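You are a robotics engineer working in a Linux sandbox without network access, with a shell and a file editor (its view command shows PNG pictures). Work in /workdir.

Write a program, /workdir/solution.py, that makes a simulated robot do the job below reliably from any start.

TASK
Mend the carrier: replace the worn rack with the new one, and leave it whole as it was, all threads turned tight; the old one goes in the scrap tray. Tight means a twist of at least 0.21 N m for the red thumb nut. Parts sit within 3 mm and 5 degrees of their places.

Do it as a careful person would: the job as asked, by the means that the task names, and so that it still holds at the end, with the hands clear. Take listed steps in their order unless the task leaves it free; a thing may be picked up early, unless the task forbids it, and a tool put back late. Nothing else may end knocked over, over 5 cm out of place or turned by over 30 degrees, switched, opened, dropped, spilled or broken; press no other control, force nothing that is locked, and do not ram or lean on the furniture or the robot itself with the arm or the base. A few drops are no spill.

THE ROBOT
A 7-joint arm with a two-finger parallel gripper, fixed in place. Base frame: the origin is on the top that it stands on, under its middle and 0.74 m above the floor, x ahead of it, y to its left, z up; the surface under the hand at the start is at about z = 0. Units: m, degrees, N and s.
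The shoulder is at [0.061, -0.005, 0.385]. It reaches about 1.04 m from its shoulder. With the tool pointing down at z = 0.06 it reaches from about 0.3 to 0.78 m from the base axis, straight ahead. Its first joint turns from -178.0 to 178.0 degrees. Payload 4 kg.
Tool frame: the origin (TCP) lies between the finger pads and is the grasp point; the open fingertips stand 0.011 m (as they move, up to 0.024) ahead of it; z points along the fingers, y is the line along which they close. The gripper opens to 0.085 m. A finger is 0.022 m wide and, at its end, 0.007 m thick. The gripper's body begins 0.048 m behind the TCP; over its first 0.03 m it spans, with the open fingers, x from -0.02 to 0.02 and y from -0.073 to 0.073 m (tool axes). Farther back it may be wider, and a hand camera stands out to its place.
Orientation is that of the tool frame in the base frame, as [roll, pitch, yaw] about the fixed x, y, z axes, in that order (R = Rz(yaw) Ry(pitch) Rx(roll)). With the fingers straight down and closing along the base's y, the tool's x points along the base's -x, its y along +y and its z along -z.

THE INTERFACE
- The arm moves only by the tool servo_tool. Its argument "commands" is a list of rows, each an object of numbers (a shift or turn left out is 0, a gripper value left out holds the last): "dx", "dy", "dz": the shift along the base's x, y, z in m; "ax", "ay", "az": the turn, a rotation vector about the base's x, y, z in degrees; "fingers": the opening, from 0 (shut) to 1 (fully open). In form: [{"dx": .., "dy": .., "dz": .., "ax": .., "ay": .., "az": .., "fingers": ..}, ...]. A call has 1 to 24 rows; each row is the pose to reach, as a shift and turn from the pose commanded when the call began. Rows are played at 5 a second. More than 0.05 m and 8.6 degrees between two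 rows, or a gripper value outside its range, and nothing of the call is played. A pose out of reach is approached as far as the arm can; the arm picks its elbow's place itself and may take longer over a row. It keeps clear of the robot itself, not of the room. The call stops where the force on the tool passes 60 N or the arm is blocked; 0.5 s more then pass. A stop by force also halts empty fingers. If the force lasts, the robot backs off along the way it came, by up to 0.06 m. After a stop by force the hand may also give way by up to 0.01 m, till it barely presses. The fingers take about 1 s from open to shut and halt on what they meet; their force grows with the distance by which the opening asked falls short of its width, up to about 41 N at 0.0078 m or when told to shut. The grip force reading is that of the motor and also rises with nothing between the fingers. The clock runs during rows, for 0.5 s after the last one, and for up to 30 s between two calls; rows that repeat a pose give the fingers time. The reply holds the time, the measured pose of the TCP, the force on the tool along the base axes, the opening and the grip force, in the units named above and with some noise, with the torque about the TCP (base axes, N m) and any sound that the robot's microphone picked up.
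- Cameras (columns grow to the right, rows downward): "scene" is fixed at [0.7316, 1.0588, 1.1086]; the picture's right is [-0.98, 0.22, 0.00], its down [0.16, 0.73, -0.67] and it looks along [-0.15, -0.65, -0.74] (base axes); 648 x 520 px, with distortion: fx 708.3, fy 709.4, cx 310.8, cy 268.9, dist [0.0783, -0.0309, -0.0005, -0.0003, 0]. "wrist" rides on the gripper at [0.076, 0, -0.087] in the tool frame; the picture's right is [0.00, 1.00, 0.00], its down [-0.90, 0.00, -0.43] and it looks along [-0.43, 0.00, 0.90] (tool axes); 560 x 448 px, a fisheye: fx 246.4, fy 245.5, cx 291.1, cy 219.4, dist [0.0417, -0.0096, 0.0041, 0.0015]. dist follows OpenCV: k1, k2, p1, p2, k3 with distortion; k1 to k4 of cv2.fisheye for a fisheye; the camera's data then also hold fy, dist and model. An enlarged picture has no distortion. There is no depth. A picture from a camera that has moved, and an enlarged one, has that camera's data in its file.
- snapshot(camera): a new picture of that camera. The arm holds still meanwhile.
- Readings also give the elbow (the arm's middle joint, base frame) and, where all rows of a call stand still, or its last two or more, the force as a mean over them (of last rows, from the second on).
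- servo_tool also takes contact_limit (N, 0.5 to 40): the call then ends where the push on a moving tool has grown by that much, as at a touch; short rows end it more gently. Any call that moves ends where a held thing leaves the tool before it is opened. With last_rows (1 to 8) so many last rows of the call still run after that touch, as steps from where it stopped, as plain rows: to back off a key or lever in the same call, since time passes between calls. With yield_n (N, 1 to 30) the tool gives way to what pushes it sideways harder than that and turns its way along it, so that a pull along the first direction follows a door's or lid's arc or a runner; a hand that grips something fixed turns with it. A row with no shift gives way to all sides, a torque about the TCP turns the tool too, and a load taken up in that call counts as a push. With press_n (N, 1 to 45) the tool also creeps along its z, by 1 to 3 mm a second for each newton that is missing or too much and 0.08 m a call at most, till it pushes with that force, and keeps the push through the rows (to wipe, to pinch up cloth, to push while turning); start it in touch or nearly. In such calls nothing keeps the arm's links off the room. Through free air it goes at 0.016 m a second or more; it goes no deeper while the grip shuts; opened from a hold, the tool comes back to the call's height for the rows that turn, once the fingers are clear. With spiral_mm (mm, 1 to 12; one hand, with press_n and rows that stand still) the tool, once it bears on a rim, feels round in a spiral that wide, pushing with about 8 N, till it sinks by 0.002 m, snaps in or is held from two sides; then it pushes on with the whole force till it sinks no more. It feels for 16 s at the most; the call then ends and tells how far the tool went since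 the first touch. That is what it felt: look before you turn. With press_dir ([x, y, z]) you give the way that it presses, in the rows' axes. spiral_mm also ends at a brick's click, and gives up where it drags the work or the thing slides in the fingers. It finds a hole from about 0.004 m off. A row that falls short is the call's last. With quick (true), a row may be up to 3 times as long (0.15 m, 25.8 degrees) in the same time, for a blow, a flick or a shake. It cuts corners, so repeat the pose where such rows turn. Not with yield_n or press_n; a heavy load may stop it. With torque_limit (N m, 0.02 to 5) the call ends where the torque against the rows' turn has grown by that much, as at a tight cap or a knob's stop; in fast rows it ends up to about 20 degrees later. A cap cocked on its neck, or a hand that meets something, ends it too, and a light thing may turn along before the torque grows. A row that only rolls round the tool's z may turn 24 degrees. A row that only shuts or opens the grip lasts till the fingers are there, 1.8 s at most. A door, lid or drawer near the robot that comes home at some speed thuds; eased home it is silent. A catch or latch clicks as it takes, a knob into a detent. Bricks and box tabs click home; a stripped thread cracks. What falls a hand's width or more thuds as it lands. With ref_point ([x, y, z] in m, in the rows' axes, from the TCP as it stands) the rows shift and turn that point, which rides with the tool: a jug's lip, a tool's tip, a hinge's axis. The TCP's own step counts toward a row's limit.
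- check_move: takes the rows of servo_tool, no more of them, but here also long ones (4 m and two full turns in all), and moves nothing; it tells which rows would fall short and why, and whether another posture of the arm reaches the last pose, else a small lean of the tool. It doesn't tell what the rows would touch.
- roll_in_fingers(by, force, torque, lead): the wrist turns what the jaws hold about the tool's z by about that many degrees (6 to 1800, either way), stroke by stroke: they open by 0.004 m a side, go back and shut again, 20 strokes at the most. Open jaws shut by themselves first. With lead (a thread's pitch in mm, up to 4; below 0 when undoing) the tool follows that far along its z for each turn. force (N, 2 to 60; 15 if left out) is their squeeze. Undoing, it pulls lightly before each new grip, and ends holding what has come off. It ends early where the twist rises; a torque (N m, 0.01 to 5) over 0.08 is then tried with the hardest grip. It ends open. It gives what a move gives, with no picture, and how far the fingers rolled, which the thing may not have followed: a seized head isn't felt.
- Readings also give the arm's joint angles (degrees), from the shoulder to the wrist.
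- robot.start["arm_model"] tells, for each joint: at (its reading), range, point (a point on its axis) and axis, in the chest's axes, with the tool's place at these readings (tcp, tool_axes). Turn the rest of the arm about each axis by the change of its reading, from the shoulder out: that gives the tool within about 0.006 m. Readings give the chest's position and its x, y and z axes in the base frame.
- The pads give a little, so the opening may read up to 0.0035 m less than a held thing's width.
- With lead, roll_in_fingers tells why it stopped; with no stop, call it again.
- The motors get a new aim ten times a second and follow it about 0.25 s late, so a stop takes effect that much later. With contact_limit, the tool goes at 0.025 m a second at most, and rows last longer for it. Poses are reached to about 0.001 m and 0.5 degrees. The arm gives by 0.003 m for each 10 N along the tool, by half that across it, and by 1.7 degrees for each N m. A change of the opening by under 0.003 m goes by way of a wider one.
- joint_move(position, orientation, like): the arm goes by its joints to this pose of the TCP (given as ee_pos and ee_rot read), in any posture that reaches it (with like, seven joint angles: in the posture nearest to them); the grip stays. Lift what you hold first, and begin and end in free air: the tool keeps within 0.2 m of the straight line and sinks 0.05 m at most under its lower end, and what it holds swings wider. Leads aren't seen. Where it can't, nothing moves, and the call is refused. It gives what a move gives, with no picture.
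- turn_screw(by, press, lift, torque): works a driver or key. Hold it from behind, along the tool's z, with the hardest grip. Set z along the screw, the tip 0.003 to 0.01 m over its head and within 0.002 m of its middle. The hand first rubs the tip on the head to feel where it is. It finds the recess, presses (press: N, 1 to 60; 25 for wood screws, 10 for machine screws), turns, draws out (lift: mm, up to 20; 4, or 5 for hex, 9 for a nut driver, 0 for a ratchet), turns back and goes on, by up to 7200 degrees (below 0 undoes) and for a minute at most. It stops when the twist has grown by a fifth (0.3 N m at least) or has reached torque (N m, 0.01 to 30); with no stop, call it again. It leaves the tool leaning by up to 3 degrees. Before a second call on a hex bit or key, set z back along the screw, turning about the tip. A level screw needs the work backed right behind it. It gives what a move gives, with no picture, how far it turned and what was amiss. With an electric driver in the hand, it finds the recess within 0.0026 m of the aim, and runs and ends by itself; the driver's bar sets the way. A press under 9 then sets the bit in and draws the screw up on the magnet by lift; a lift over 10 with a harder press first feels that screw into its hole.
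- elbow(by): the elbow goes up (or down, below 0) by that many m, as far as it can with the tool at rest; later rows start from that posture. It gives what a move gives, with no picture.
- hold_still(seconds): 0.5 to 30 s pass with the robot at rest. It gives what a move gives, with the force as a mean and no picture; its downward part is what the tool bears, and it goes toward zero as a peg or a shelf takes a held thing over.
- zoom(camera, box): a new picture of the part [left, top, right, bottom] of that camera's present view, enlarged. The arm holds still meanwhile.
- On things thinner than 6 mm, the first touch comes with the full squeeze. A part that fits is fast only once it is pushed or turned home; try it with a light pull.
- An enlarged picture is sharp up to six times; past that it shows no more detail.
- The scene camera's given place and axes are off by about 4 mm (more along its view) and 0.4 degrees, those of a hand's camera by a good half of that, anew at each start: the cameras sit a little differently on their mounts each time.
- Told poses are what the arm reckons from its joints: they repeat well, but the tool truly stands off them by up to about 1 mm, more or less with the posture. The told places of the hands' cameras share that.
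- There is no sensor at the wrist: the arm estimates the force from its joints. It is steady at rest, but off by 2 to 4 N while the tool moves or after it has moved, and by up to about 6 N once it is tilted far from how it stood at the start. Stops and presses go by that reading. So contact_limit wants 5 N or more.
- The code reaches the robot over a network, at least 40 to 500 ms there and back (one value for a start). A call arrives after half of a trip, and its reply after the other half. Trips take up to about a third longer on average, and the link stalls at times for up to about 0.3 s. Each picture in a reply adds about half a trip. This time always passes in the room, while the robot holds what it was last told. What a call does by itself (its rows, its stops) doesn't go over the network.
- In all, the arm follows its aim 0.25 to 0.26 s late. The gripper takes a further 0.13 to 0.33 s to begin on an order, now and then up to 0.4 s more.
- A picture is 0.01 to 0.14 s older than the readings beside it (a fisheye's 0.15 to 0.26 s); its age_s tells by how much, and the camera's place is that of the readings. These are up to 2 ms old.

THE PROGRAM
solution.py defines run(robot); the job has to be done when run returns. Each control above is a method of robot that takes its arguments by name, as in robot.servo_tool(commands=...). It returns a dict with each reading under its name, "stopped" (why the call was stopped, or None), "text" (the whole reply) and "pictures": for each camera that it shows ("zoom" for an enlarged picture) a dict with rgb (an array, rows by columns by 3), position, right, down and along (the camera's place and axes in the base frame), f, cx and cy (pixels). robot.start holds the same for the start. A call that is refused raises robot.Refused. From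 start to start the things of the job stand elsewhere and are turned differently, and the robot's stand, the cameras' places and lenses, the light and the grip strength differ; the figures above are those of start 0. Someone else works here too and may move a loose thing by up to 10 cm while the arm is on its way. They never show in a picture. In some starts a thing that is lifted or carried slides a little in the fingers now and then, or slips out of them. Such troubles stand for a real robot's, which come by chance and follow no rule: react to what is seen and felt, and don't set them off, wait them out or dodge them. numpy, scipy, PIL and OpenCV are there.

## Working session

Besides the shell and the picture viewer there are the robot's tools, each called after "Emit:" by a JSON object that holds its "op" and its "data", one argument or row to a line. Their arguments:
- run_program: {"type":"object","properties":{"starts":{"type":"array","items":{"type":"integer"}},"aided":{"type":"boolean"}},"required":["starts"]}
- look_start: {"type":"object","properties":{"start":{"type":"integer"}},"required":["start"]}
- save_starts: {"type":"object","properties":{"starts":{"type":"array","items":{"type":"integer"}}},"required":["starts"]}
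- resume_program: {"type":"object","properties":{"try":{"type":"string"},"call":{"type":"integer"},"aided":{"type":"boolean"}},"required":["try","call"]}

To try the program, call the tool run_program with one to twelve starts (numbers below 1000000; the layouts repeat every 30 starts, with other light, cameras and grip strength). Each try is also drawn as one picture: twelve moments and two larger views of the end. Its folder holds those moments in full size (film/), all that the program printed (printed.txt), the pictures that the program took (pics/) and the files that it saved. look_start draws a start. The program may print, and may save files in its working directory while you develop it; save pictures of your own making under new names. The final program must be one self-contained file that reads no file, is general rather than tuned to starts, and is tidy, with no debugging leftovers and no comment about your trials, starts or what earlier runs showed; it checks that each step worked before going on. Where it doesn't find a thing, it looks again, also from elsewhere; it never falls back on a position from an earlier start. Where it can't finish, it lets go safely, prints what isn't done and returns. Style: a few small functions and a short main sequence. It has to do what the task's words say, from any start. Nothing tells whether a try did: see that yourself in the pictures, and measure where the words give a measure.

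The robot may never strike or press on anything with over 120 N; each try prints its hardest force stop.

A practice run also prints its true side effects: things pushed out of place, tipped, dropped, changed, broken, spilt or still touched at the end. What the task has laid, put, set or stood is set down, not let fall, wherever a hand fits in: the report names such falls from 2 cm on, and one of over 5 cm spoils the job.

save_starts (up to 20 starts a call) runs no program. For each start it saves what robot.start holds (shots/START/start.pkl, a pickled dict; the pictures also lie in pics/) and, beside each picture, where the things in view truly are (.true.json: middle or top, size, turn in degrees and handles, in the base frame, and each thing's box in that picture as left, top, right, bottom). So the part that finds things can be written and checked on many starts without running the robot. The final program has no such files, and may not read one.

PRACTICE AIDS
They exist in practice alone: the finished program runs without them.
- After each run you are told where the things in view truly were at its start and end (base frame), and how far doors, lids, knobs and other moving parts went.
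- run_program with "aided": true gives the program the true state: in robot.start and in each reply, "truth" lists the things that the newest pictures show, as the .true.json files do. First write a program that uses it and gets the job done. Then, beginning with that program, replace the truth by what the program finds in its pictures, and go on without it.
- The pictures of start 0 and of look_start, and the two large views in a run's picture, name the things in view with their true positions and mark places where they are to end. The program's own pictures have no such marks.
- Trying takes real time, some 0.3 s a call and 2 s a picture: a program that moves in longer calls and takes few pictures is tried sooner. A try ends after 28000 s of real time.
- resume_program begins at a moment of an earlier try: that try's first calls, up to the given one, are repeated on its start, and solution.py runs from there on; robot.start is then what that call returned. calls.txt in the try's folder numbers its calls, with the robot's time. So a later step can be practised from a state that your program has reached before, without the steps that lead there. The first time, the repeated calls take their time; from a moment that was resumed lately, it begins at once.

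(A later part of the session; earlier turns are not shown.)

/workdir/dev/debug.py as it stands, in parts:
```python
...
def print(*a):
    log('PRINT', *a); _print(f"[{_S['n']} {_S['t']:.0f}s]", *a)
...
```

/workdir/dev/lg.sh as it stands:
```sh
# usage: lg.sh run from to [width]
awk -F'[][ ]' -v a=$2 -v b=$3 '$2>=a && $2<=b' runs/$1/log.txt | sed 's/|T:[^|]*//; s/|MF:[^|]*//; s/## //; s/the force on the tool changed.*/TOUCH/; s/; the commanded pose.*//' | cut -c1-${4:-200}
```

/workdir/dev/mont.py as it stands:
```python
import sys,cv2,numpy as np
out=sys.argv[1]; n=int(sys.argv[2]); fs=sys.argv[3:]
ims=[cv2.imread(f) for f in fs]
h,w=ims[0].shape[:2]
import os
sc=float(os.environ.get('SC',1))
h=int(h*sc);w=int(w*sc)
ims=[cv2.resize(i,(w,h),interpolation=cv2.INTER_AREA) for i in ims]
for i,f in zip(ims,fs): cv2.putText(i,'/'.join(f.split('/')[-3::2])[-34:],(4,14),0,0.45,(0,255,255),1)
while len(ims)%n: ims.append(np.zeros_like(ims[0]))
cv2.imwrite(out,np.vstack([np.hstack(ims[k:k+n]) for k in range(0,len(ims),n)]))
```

```bash
cd /workdir && sh dev/lg.sh 013_start4 126 175 200 | grep -v "spot.*None" | cut -c1-170 | head -90
```

```text
[126 292s] servo 1 pos:[0.564,0.3267,0.3604]|rot:[179.8,-0.1,32.8]|F:[-0.6,-0.7,1.0]|op:0.0852|ff:0.1|q:[40.2,43.2,17.7,51.8,-11.9,86.4,6.5]
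[127 295s] servo 10 pos:[0.5903,0.3436,0.1152]|rot:[179.9,-0.1,32.8]|F:[0.4,0.3,-0.3]|op:0.0852|ff:0.0|q:[38.9,60.6,13.7,62.3,-13.9,58.5,8.1]
[127 295s] arrive (0.1,-0.3,-0.2|-0.10,0.10,0.11)
[128 295s] spot red 0 0.76 (604.3,353.3,0.0|0.00,0.00,0.00)
[129 295s] fit17 red 0 (605.3,354.1,2.3|0.00,0.00,45.00) q=0.21 n=120 ERR [-2.7 -1.9 -3.7] yaw 0.0 tilt 90
[129 295s] spot red 180 0.76 (604.3,353.3,0.0|0.00,0.00,0.00)
[130 295s] fit18 red 180 (604.0,353.8,3.9|0.00,0.00,45.00) q=0.20 n=132 ERR [-4.  -2.2 -2.1] yaw -0.0 tilt 90
[130 295s] spot red 90 0.93 (606.2,355.6,0.0|0.00,0.00,122.00)
[131 295s] fit19 red 90 (603.5,353.1,0.5|0.00,0.00,122.40) q=0.55 n=94 ERR [-4.5 -2.9  1.5] yaw 0.4 tilt 90
[131 295s] spot red -90 0.93 (606.2,355.6,0.0|0.00,0.00,122.00)
[132 295s] fit20 red -90 (608.5,356.2,0.2|0.00,0.00,122.41) q=0.79 n=94 ERR [0.5 0.2 1.2] yaw 0.4 tilt 90
[132 295s] spot red 0 0.53 (612.3,359.3,34.0|0.00,0.00,0.00)
[132 295s] spot red 180 0.53 (612.3,359.3,34.0|0.00,0.00,0.00)
[132 295s] spot red 90 0.74 (616.4,361.9,34.0|0.00,0.00,122.00)
[132 295s] spot red -90 0.74 (616.4,361.9,34.0|0.00,0.00,122.00)
[132 295s] spot red 0 0.38 (616.3,361.3,58.0|0.00,0.00,0.00)
[132 295s] spot red 180 0.38 (616.3,361.3,58.0|0.00,0.00,0.00)
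[132 295s] spot red 90 0.56 (622.7,363.5,58.0|0.00,0.00,116.00)
[132 295s] spot red -90 0.56 (622.7,363.5,58.0|0.00,0.00,116.00)
[132 295s] spot red 0 0.34 (616.3,361.3,65.7|0.00,0.00,0.00)
[132 295s] spot red 180 0.34 (616.3,361.3,65.7|0.00,0.00,0.00)
[132 295s] spot red 90 0.5 (621.9,368.2,65.7|0.00,0.00,134.00)
[132 295s] spot red -90 0.5 (621.9,368.2,65.7|0.00,0.00,134.00)
[132 295s] located the far nut -90 (608.5,356.2,0.0|0.00,0.00,122.41)
[133 303s] servo 12 pos:[0.6087,0.3567,0.1149]|rot:[-179.8,0.0,122.6]|F:[-1.8,0.1,1.5]|op:0.0376|ff:0.1|q:[30.7,64.0,-5.7,53.9,5.9,62.5,86.7]
[134 305s] servo 4 pos:[0.6087,0.3564,0.0801]|rot:[-179.8,0.0,122.4]|F:[-0.6,-0.7,0.3]|op:0.0376|ff:0.1|q:[30.7,66.9,-5.7,54.3,6.1,59.3,86.4]
[134 305s] arrive (0.0,0.2,-0.1|0.20,0.00,0.01)
[135 307s] servo 8 pos:[0.6092,0.3566,0.0355]|rot:[-179.8,0.0,122.5]|F:[0.5,0.1,0.6]|op:0.0376|ff:0.1|q:[30.7,71.0,-5.7,53.8,6.5,55.7,86.2]
[136 308s] servo 1 pos:[0.6089,0.3564,0.0356]|rot:[-179.8,0.0,122.5]|F:[0.4,0.3,0.0]|op:0.0376|ff:0.0|q:[30.7,70.9,-5.7,53.9,6.5,55.6,86.2]
[137 310s] servo 1 pos:[0.609,0.3565,0.0357]|rot:[-179.8,0.0,122.5]|F:[0.2,0.7,-0.1]|op:0.016|ff:40.5|q:[30.7,70.9,-5.7,53.9,6.5,55.6,86.2]
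[138 312s] servo 4 pos:[0.6082,0.3567,0.1237]|rot:[-179.7,0.0,122.5]|F:[0.0,-1.1,-0.2]|op:0.016|ff:40.8|q:[31.0,63.3,-5.0,53.7,5.0,63.4,87.0]
[139 313s] servo 1 pos:[0.6081,0.3564,0.1391]|rot:[-179.8,0.0,122.4]|F:[-1.2,-0.5,-0.7]|op:0.016|ff:40.1|q:[31.0,62.1,-5.1,53.3,5.0,65.0,86.9]
[140 318s] servo 24 pos:[0.6494,0.3135,0.1397]|rot:[-137.1,0.0,-21.4]|F:[0.1,-0.6,-0.2]|op:0.016|ff:41.1|q:[0.1,58.0,-21.7,89.3,-58.5,21.2,23.3]
[141 321s] servo 9 pos:[0.6608,0.3013,0.1399]|rot:[-125.1,-0.2,-63.4]|F:[0.2,-0.1,0.0]|op:0.016|ff:41.1|q:[-14.2,88.4,-72.7,109.8,-27.0,-63.9,-2.5]
[141 321s] arrive (-0.5,0.1,0.0|-0.10,0.11,-0.17)
[142 327s] servo 22 pos:[0.662,0.3013,0.0264]|rot:[-125.1,-0.3,-63.4]|F:[1.3,-0.1,0.1]|op:0.016|ff:41.1|q:[-13.9,101.7,-66.1,103.2,-12.2,-61.5,-4.9]|stopped in row 22:TOU
[143 328s] servo 1 pos:[0.6612,0.3009,0.0303]|rot:[-125.1,-0.2,-63.4]|F:[0.1,-0.1,-2.0]|op:0.016|ff:40.4|q:[-14.0,101.2,-66.2,103.7,-12.6,-61.7,-4.9]
[144 330s] servo 1 pos:[0.6616,0.3009,0.0309]|rot:[-125.0,-0.2,-63.4]|F:[1.6,0.0,0.3]|op:0.028|ff:0.1|q:[-14.0,101.2,-66.3,103.7,-12.5,-61.7,-4.9]
[145 332s] servo 9 pos:[0.625,0.2824,0.0595]|rot:[-125.1,-0.2,-63.4]|F:[0.3,0.1,-0.7]|op:0.0284|ff:0.1|q:[-16.3,98.6,-66.3,113.4,-13.4,-68.0,-6.6]
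[146 333s] servo 2 pos:[0.6248,0.2832,0.1149]|rot:[-125.2,-0.2,-63.3]|F:[1.1,-1.9,-0.1]|op:0.0284|ff:0.0|q:[-16.2,92.2,-70.7,116.5,-21.2,-69.2,-5.4]
[147 335s] servo 5 pos:[0.6247,0.2824,0.2603]|rot:[-125.2,-0.2,-63.4]|F:[0.7,-1.5,-1.7]|op:0.0284|ff:0.0|q:[-18.0,74.7,-83.4,117.9,-43.7,-67.5,0.1]
[148 340s] servo 19 pos:[0.5972,0.2691,0.3603]|rot:[-179.8,0.0,26.6]|F:[-1.7,-0.6,0.2]|op:0.0284|ff:0.1|q:[4.2,62.0,-84.7,49.7,-115.2,-103.9,150.8]
[149 353s] joint 0 pos:[0.5069,0.2241,0.3599]|rot:[179.8,0.0,26.7]|F:[-1.0,-0.5,1.0]|op:0.0284|ff:0.1|q:[25.9,28.1,-1.2,77.9,0.8,74.0,-0.4]
[150 356s] servo 12 pos:[0.597,0.2688,0.359]|rot:[-180.0,-0.1,-63.4]|F:[-1.1,0.7,-0.1]|op:0.0848|ff:0.0|q:[34.2,43.3,18.7,51.9,-12.7,86.4,-82.9]
[151 359s] servo 10 pos:[0.6615,0.3008,0.1145]|rot:[-179.9,0.0,-63.5]|F:[-0.4,0.5,0.0]|op:0.0848|ff:0.0|q:[32.1,66.6,16.2,48.6,-16.2,66.5,-82.5]
[151 359s] arrive (0.3,-0.4,0.5|0.10,0.00,0.09)
[152 359s] spot red 0 0.82 (679.1,310.9,0.0|0.00,0.00,0.00)
[153 359s] fit21 red 0 (679.7,307.8,7.6|0.00,0.00,45.00) q=0.24 n=120 ERR [ 3.7 -1.2  3.6] yaw 0.0 tilt 47
[153 359s] spot red 180 0.82 (679.1,310.9,0.0|0.00,0.00,0.00)
[154 359s] fit22 red 180 (677.4,308.6,-0.0|0.00,0.00,42.45) q=0.32 n=132 ERR [ 1.4 -0.4 -4. ] yaw 0.5 tilt 47
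[154 359s] spot red 90 0.96 (678.0,308.2,0.0|0.00,0.00,126.00)
[155 359s] fit23 red 90 (676.0,305.4,3.7|0.00,0.00,129.94) q=0.34 n=94 ERR [ 0.  -3.6  6.7] yaw 70.9 tilt 47
[155 359s] spot red -90 0.96 (678.0,308.2,0.0|0.00,0.00,126.00)
[156 359s] fit24 red -90 (680.6,309.7,2.6|0.00,0.00,126.14) q=0.29 n=94 ERR [4.6 0.7 5.6] yaw 67.1 tilt 47
[156 359s] spot red 0 0.62 (679.1,298.9,34.0|0.00,0.00,0.00)
[156 359s] spot red 180 0.62 (679.1,298.9,34.0|0.00,0.00,0.00)
[156 359s] spot red 90 0.81 (681.6,295.4,34.0|0.00,0.00,124.00)
[156 359s] spot red -90 0.81 (681.6,295.4,34.0|0.00,0.00,124.00)
[156 359s] spot red 0 0.45 (679.1,290.9,58.0|0.00,0.00,0.00)
[156 359s] spot red 180 0.45 (679.1,290.9,58.0|0.00,0.00,0.00)
[156 359s] spot red 90 0.63 (682.1,286.9,58.0|0.00,0.00,128.00)
[156 359s] spot red -90 0.63 (682.1,286.9,58.0|0.00,0.00,128.00)
[156 359s] spot red 0 0.4 (681.1,288.9,65.7|0.00,0.00,0.00)
[156 359s] spot red 180 0.4 (681.1,288.9,65.7|0.00,0.00,0.00)
[156 359s] spot red 90 0.57 (683.3,284.1,65.7|0.00,0.00,122.00)
[156 359s] spot red -90 0.57 (683.3,284.1,65.7|0.00,0.00,122.00)
[157 359s] spot red 0 0.81 (680.0,306.0,0.0|0.00,0.00,0.00)
[158 367s] servo 8 pos:[0.5964,0.2679,0.3602]|rot:[-179.8,-0.1,-63.7]|F:[-1.2,1.0,0.8]|op:0.0848|ff:0.1|q:[33.9,42.9,18.1,52.3,-12.2,86.1,-83.4]
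[159 371s] servo 14 pos:[0.5977,0.2651,0.3605]|rot:[-179.9,0.0,26.0]|F:[-1.1,-0.7,-1.3]|op:0.0848|ff:0.0|q:[26.2,42.8,0.4,51.5,-0.3,85.7,0.1]
[160 371s] spot red 0 0.89 (678.0,312.0,0.0|0.00,0.00,0.00)
[161 371s] fit25 red 0 (679.4,310.3,8.9|0.00,0.00,45.00) q=0.29 n=120 ERR [3.4 1.3 4.9] yaw -0.0 tilt 47
[161 371s] spot red 180 0.89 (678.0,312.0,0.0|0.00,0.00,0.00)
[162 371s] fit26 red 180 (677.1,309.2,12.2|0.00,0.00,45.00) q=0.26 n=132 ERR [1.1 0.2 8.2] yaw -0.0 tilt 47
[162 371s] spot red 90 0.95 (678.3,311.8,0.0|0.00,0.00,106.00)
[163 371s] fit27 red 90 (675.0,308.8,7.5|0.00,0.00,109.60) q=0.31 n=94 ERR [-1.  -0.2 10.5] yaw 50.6 tilt 47
[163 371s] spot red -90 0.95 (678.3,311.8,0.0|0.00,0.00,106.00)
[164 371s] fit28 red -90 (682.5,311.7,0.0|0.00,0.00,110.43) q=0.32 n=94 ERR [6.5 2.7 3. ] yaw 51.4 tilt 47
[164 371s] spot red 0 0.82 (678.0,310.0,34.0|0.00,0.00,0.00)
[164 371s] spot red 180 0.82 (678.0,310.0,34.0|0.00,0.00,0.00)
[164 371s] spot red 90 0.94 (678.0,310.0,34.0|0.00,0.00,90.00)
[164 371s] spot red -90 0.94 (678.0,310.0,34.0|0.00,0.00,90.00)
[164 371s] spot red 0 0.74 (678.0,310.0,58.0|0.00,0.00,0.00)
[164 371s] spot red 180 0.74 (678.0,310.0,58.0|0.00,0.00,0.00)
[164 371s] spot red 90 0.89 (676.9,309.2,58.0|0.00,0.00,108.00)
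[164 371s] spot red -90 0.89 (676.9,309.2,58.0|0.00,0.00,108.00)
[164 371s] spot red 0 0.71 (678.0,310.0,65.7|0.00,0.00,0.00)
[164 371s] spot red 180 0.71 (678.0,310.0,65.7|0.00,0.00,0.00)
[164 371s] spot red 90 0.88 (676.9,309.2,65.7|0.00,0.00,108.00)
[164 371s] spot red -90 0.88 (676.9,309.2,65.7|0.00,0.00,108.00)
[165 377s] servo 6 pos:[0.4929,0.2502,0.3605]|rot:[-179.8,-0.3,29.6]|F:[-0.7,-1.3,0.9]|op:0.0848|ff:0.1|q:[28.7,27.9,-1.6,78.1,0.6,73.7,-0.8]
```

```bash
cd /workdir && ls runs/013_start4/pics | sed -n 1,60p | tr '\n' ' '; ls runs/013_start2/fit* | tail -30 | tr '\n' ' '; sh dev/lg.sh 013_start2 133 165 200 | grep -v "spot" | cut -c1-190
```

```text
000_scene.json 000_scene.png 000_wrist.json 000_wrist.png 003_scene.json 003_scene.png 006_wrist.json 006_wrist.png 007_zoom.json 007_zoom.png 009_zoom.json 009_zoom.png 011_zoom.json 011_zoom.png 014_zoom.json 014_zoom.png 016_zoom.json 016_zoom.png 020_zoom.json 020_zoom.png 021_scene.json 021_scene.png 026_wrist.json 026_wrist.png 030_wrist.json 030_wrist.png 031_scene.json 031_scene.png 035_wrist.json 035_wrist.png 039_wrist.json 039_wrist.png 041_wrist.json 041_wrist.png 064_wrist.json 064_wrist.png 068_wrist.json 068_wrist.png 072_wrist.json 072_wrist.png 082_wrist.json 082_wrist.png 088_wrist.json 088_wrist.png 129_zoom.json 129_zoom.png 136_wrist.json 136_wrist.png 137_zoom.json 137_zoom.png 156_wrist.json 156_wrist.png 160_wrist.json 160_wrist.png 161_zoom.json 161_zoom.png 162_zoom.json 162_zoom.png 163_zoom.json 163_zoom.png runs/013_start2/fit022_140.jpg runs/013_start2/fit022_140.pkl runs/013_start2/fit023_159.jpg runs/013_start2/fit023_159.pkl runs/013_start2/fit024_160.jpg runs/013_start2/fit024_160.pkl runs/013_start2/fit025_163.jpg runs/013_start2/fit025_163.pkl runs/013_start2/fit026_164.jpg runs/013_start2/fit026_164.pkl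 runs/013_start2/fit027_168.jpg runs/013_start2/fit027_168.pkl runs/013_start2/fit028_169.jpg runs/013_start2/fit028_169.pkl runs/013_start2/fit029_173.jpg runs/013_start2/fit029_173.pkl runs/013_start2/fit030_174.jpg runs/013_start2/fit030_174.pkl runs/013_start2/fit031_178.jpg runs/013_start2/fit031_178.pkl runs/013_start2/fit032_179.jpg runs/013_start2/fit032_179.pkl runs/013_start2/fit033_183.jpg runs/013_start2/fit033_183.pkl runs/013_start2/fit034_184.jpg runs/013_start2/fit034_184.pkl runs/013_start2/fit035_188.jpg runs/013_start2/fit035_188.pkl runs/013_start2/fit036_189.jpg runs/013_start2/fit036_189.pkl [133 290s] TRUTH [([0.619, 0.379, 0.008], 20.0, 180), ([0.348, 0.143, 0.066], -135.0, 0)]
[133 290s] STEP right the far nut 0
[134 292s] servo 3 pos:[0.5586,0.3338,0.3599]|rot:[-179.9,0.1,33.8]|F:[-0.9,-0.9,0.1]|op:0.0853|ff:0.0|q:[33.9,43.1,0.7,51.1,-0.6,86.0,0.4]
[135 295s] servo 10 pos:[0.6262,0.379,0.1153]|rot:[-179.9,0.1,33.8]|F:[0.7,-0.6,0.4]|op:0.0853|ff:0.1|q:[33.8,68.0,0.6,43.8,-0.8,68.2,0.5]
[135 295s] arrive (0.3,0.1,-0.3|0.10,-0.10,0.01)
[137 295s] fit19 red 0 (621.7,380.7,0.0|0.00,0.00,44.47) q=0.57 n=120 ERR [2.7 1.7 0. ] yaw 0.5 tilt 180
[138 295s] fit20 red 180 (619.4,379.5,-0.3|0.00,0.00,44.00) q=0.85 n=132 ERR [ 0.4  0.5 -0.3] yaw -0.0 tilt 180
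[139 295s] fit21 red 90 (620.6,384.9,-1.3|0.00,0.00,31.85) q=0.32 n=90 ERR [1.6 5.9 5.7] yaw 11.8 tilt 180
[140 295s] fit22 red -90 (625.0,377.7,-1.4|0.00,0.00,32.67) q=0.30 n=90 ERR [ 6.  -1.3  5.6] yaw 12.7 tilt 180
[140 295s] located the far nut 180 (619.4,379.5,0.0|0.00,0.00,44.00)
[141 303s] servo 14 pos:[0.6161,0.3863,0.1154]|rot:[-179.9,25.1,119.0]|F:[1.3,0.2,1.6]|op:0.0525|ff:0.1|q:[46.4,74.5,4.2,34.3,20.4,79.4,68.7]
[142 304s] servo 4 pos:[0.6159,0.3861,0.0753]|rot:[-179.8,25.1,118.9]|F:[0.1,1.8,2.6]|op:0.0525|ff:0.1|q:[46.4,77.9,4.2,33.9,20.4,76.7,67.4]
[142 304s] arrive (-0.3,0.2,-0.3|0.24,-0.10,0.09)
[143 306s] servo 8 pos:[0.6158,0.3859,0.0294]|rot:[-179.8,25.1,118.9]|F:[0.5,1.0,2.5]|op:0.0525|ff:0.1|q:[46.4,82.4,4.3,32.0,20.4,74.3,66.2]
[144 307s] servo 1 pos:[0.616,0.3861,0.03]|rot:[-179.9,25.1,118.9]|F:[0.1,1.1,1.8]|op:0.0525|ff:0.1|q:[46.4,82.3,4.3,32.1,20.4,74.3,66.2]
[145 309s] servo 1 pos:[0.616,0.3867,0.0311]|rot:[-180.0,25.1,118.9]|F:[-1.0,1.5,3.1]|op:0.0284|ff:35.3|q:[46.4,82.2,4.3,32.2,20.5,74.2,66.2]
[146 310s] servo 4 pos:[0.6159,0.3858,0.1254]|rot:[-179.8,25.1,118.9]|F:[0.4,1.5,0.5]|op:0.0275|ff:35.1|q:[46.3,73.8,3.8,34.1,20.6,80.3,68.9]
[147 312s] servo 1 pos:[0.6161,0.386,0.1401]|rot:[-179.9,25.1,118.9]|F:[1.0,0.8,1.4]|op:0.0275|ff:34.9|q:[46.3,72.7,3.8,33.6,20.6,81.7,69.5]
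[148 317s] servo 23 pos:[0.6263,0.3789,0.1398]|rot:[179.9,-55.0,34.2]|F:[-3.6,-3.0,0.2]|op:0.0273|ff:34.8|q:[11.5,62.5,-32.9,108.6,-16.8,-44.3,39.4]
[148 317s] arrive (0.0,0.2,0.4|0.22,0.00,-0.23)
[149 321s] servo 22 pos:[0.6267,0.3792,0.0531]|rot:[179.8,-54.7,34.3]|F:[-3.7,-2.7,2.4]|op:0.0273|ff:35.1|q:[12.3,74.4,-30.9,104.1,-9.8,-50.0,37.6]|stopped in row 17:TOUCH
[150 322s] servo 1 pos:[0.6268,0.3792,0.0568]|rot:[179.8,-54.7,34.2]|F:[-4.5,-0.8,-1.4]|op:0.0273|ff:34.5|q:[12.3,73.9,-30.9,104.4,-10.1,-49.8,37.7]
[151 323s] servo 1 pos:[0.6267,0.3793,0.0567]|rot:[179.8,-54.7,34.3]|F:[-4.7,-0.4,-0.7]|op:0.042|ff:0.1|q:[12.3,73.9,-30.9,104.4,-10.1,-49.8,37.7]
[152 326s] servo 9 pos:[0.5921,0.3558,0.0855]|rot:[179.9,-54.7,34.2]|F:[-3.0,-1.6,-0.6]|op:0.042|ff:0.1|q:[10.9,69.5,-31.6,114.0,-10.3,-54.9,36.2]
[153 327s] servo 1 pos:[0.5917,0.3558,0.1147]|rot:[179.9,-54.7,34.2]|F:[-3.2,-3.9,-0.6]|op:0.042|ff:0.0|q:[10.2,65.4,-33.0,115.5,-13.1,-52.7,37.3]
[154 328s] servo 5 pos:[0.5923,0.3558,0.2594]|rot:[179.8,-54.7,34.3]|F:[-3.1,-2.2,-0.6]|op:0.042|ff:0.1|q:[9.5,42.7,-34.6,116.8,-26.6,-34.4,40.2]
[155 332s] servo 7 pos:[0.5582,0.3347,0.3597]|rot:[179.7,0.1,34.1]|F:[0.0,0.5,-0.5]|op:0.042|ff:0.1|q:[47.1,44.8,33.0,52.0,-22.3,88.4,12.4]
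[156 333s] servo 1 pos:[0.5588,0.3341,0.3596]|rot:[180.0,0.0,34.1]|F:[-0.1,0.0,0.3]|op:0.0853|ff:0.0|q:[46.8,44.7,32.9,52.3,-22.5,88.1,12.7]
[157 336s] servo 10 pos:[0.626,0.3792,0.1139]|rot:[180.0,0.0,34.1]|F:[0.6,-1.0,1.7]|op:0.0853|ff:0.0|q:[42.7,69.3,28.1,45.0,-27.9,70.6,12.1]
[157 336s] arrive (0.2,-0.2,1.1|0.00,0.00,-0.29)
[159 336s] fit23 red 0 (674.5,397.2,-6.4|0.00,0.00,45.14) q=0.54 n=120 ERR [ 0.5  1.2 -6.4] yaw 0.1 tilt 180
[160 336s] fit24 red 180 (674.5,397.3,-0.3|0.00,0.00,44.42) q=0.86 n=132 ERR [ 0.5  1.3 -0.3] yaw 0.4 tilt 180
[161 338s] servo 4 pos:[0.6744,0.3974,0.1145]|rot:[179.9,-1.8,44.6]|F:[-0.6,-1.0,0.4]|op:0.0853|ff:0.0|q:[36.9,78.1,26.5,21.8,-26.5,80.5,17.3]
[161 338s] arrive (0.0,-0.1,0.5|0.31,-0.16,-0.17)
[163 338s] fit25 red 0 (676.3,398.7,0.0|0.00,0.00,45.74) q=0.58 n=120 ERR [2.3 2.7 0. ] yaw -0.3 tilt 180
[164 338s] fit26 red 180 (674.5,397.2,-0.1|0.00,0.00,42.44) q=0.92 n=132 ERR [ 0.5  1.2 -0.1] yaw 0.4 tilt 180
[164 338s] located the far nut 180 (674.5,397.2,0.0|0.00,0.00,42.44)
[165 342s] servo 15 pos:[0.6715,0.3971,0.1145]|rot:[179.2,1.4,56.9]|F:[0.4,-0.2,0.5]|op:0.0525|ff:0.0|q:[34.1,85.7,34.9,1.9,-33.5,93.7,23.9]|out of reach,approached as far as the arm can:row
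[165 342s] PRINT Amiss: a pose was out of reach
[165 342s] STEP right the far nut 1
```

```bash
cd /workdir && SC=0.6 python3 dev/mont.py /tmp/m.png 4 runs/013_start4/fit017_129.jpg runs/013_start4/fit020_132.jpg runs/013_start4/fit021_153.jpg runs/013_start2/fit020_138.jpg runs/013_start2/fit019_137.jpg runs/013_start2/fit026_164.jpg $(ls runs/013_start8/fit*.jpg | sed -n '45p') $(ls runs/013_start14/fit*.jpg | sed -n '45p'); grep -h "tilt [1-9][0-9]" runs/013_start{8,14}/log.txt | grep -o "tilt.*" | sort | uniq -c
```

```text
    216 tilt 47
     28 tilt 90
```

View /tmp/m.png

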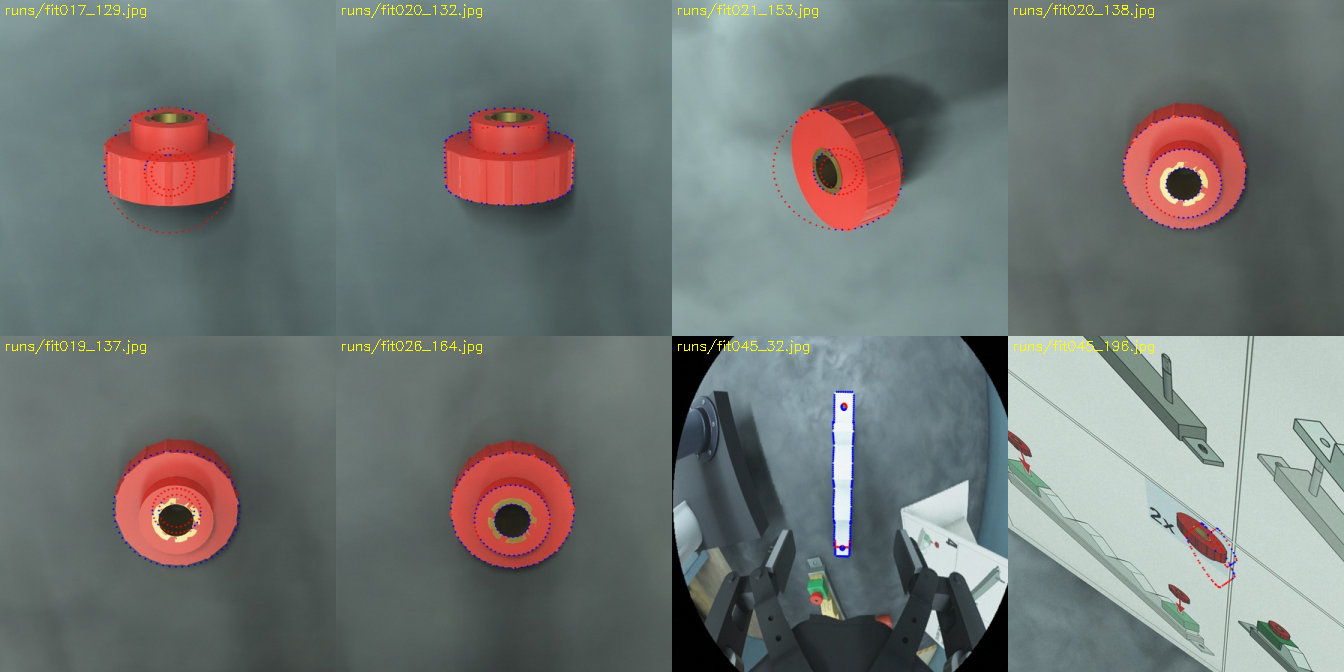

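```bash
cd /workdir && grep "^\[1\(48\|49\|50\|51\) " runs/013_start2/log.txt | cut -c1-300; grep "^\[\(49\|50\) " runs/013_start8/log.txt | cut -c1-500; grep -h "arrive" runs/013_start*/log.txt | sed 's/.*arrive (//; s/[|)]/,/g' | python3 -c "
import sys,numpy as np
a=np.array([[float(x) for x in l.strip().strip(',').split(',')] for l in sys.stdin])
p=np.linalg.norm(a[:,:3],axis=1); r=np.linalg.norm(a[:,3:],axis=1)
print(len(a),np.percentile(p,[50,90,99,100]),np.percentile(r,[50,90,99,100]))"; python3 -c "import scipy; print(scipy.__version__)"; cat dev/off.py
```

```text
[148 317s] ## servo 23 pos:[0.6263,0.3789,0.1398]|rot:[179.9,-55.0,34.2]|F:[-3.6,-3.0,0.2]|MF:[-3.77,-3.09,-0.04]|T:[0.31,-0.31,0.1]|op:0.0273|ff:34.8|q:[11.5,62.5,-32.9,108.6,-16.8,-44.3,39.4]
[148 317s] arrive (0.0,0.2,0.4|0.22,0.00,-0.23)
[149 321s] ## servo 22 pos:[0.6267,0.3792,0.0531]|rot:[179.8,-54.7,34.3]|F:[-3.7,-2.7,2.4]|T:[0.13,-0.21,0.05]|op:0.0273|ff:35.1|q:[12.3,74.4,-30.9,104.1,-9.8,-50.0,37.6]|stopped in row 17:the force on the tool changed by as much as was asked
[150 322s] ## servo 1 pos:[0.6268,0.3792,0.0568]|rot:[179.8,-54.7,34.2]|F:[-4.5,-0.8,-1.4]|T:[0.16,-0.7,-0.18]|op:0.0273|ff:34.5|q:[12.3,73.9,-30.9,104.4,-10.1,-49.8,37.7]
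[151 323s] ## servo 1 pos:[0.6267,0.3793,0.0567]|rot:[179.8,-54.7,34.3]|F:[-4.7,-0.4,-0.7]|MF:[-4.61,-0.45,-0.87]|T:[0.12,-0.63,-0.21]|op:0.042|ff:0.1|q:[12.3,73.9,-30.9,104.4,-10.1,-49.8,37.7]
[49 110s] ## servo 5 pos:[0.6215,0.1055,0.2587]|rot:[-101.3,0.1,-79.5]|F:[-1.4,-0.6,-0.8]|T:[0.08,-0.14,-0.06]|op:0.0464|ff:0.0|q:[-36.4,97.4,-75.2,137.6,-175.5,91.3,175.2]
[50 111s] ## servo 22 pos:[0.6215,0.1054,0.2587]|rot:[-101.3,0.1,-79.5]|F:[-1.6,-0.5,-0.6]|T:[0.07,-0.14,-0.08]|op:0.0464|ff:0.0|q:[-36.4,97.3,-75.2,137.6,-175.5,91.3,175.1]|out of reach,approached as far as the arm can:row 1 (row 1:joint 5,7 at its end (1 is at the shoulder); short by 0.007 m and 6.0 degrees)
[50 111s] PRINT Amiss: a pose was out of reach
108 [0.50990195 0.9486833  1.4114527  1.4525839 ] [0.22516562 0.40898074 0.5605109  0.59177699]
1.16.1
import sys, glob, pickle, cv2, numpy as np
sys.path.insert(0,'/workdir/dev')
import sol
from sol import *
np.set_printoptions(precision=2, suppress=True, linewidth=200)
sol.log=lambda *a:None; sol.log_fit=lambda *a:None; sol.show=lambda p:None
_J={}
def load(f):
    cam,tint,length,pose,ts=pickle.load(open(f,'rb'))[:5]
    d,n=f.rsplit('/',1); call=int(n[:-4].split('_')[1])
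    import json
    if d not in _J: _J[d]=[(j,json.load(open(j))) for j in sorted(glob.glob(f'{d}/pics/*.json')) if 'true' not in j]
    c=[(abs(J['cx']-cam['cx'])+abs(J['cy']-cam['cy'])+100*np.linalg.norm(np.array(J['position'])-cam['position'])+1e-3*abs(int(j.split('/')[-1][:3])-1.16*call),j) for j,J in _J[d] if int(j.split('/')[-1][:3])>call]
    g=min(c)[1][:-4]+'png'
    cam['rgb']=cv2.imread(g)[:,:,::-1].copy()
    return cam,tint,length,pose,ts
def draw(pic,kind,pose):
    im=pic['rgb'][:,:,::-1].copy()
    for p in outline(pic,kind,pose)[1]: cv2.circle(im,tuple(np.round(p*16).astype(int)),16,(255,0,0),-1,cv2.LINE_AA,4)
    return im
```

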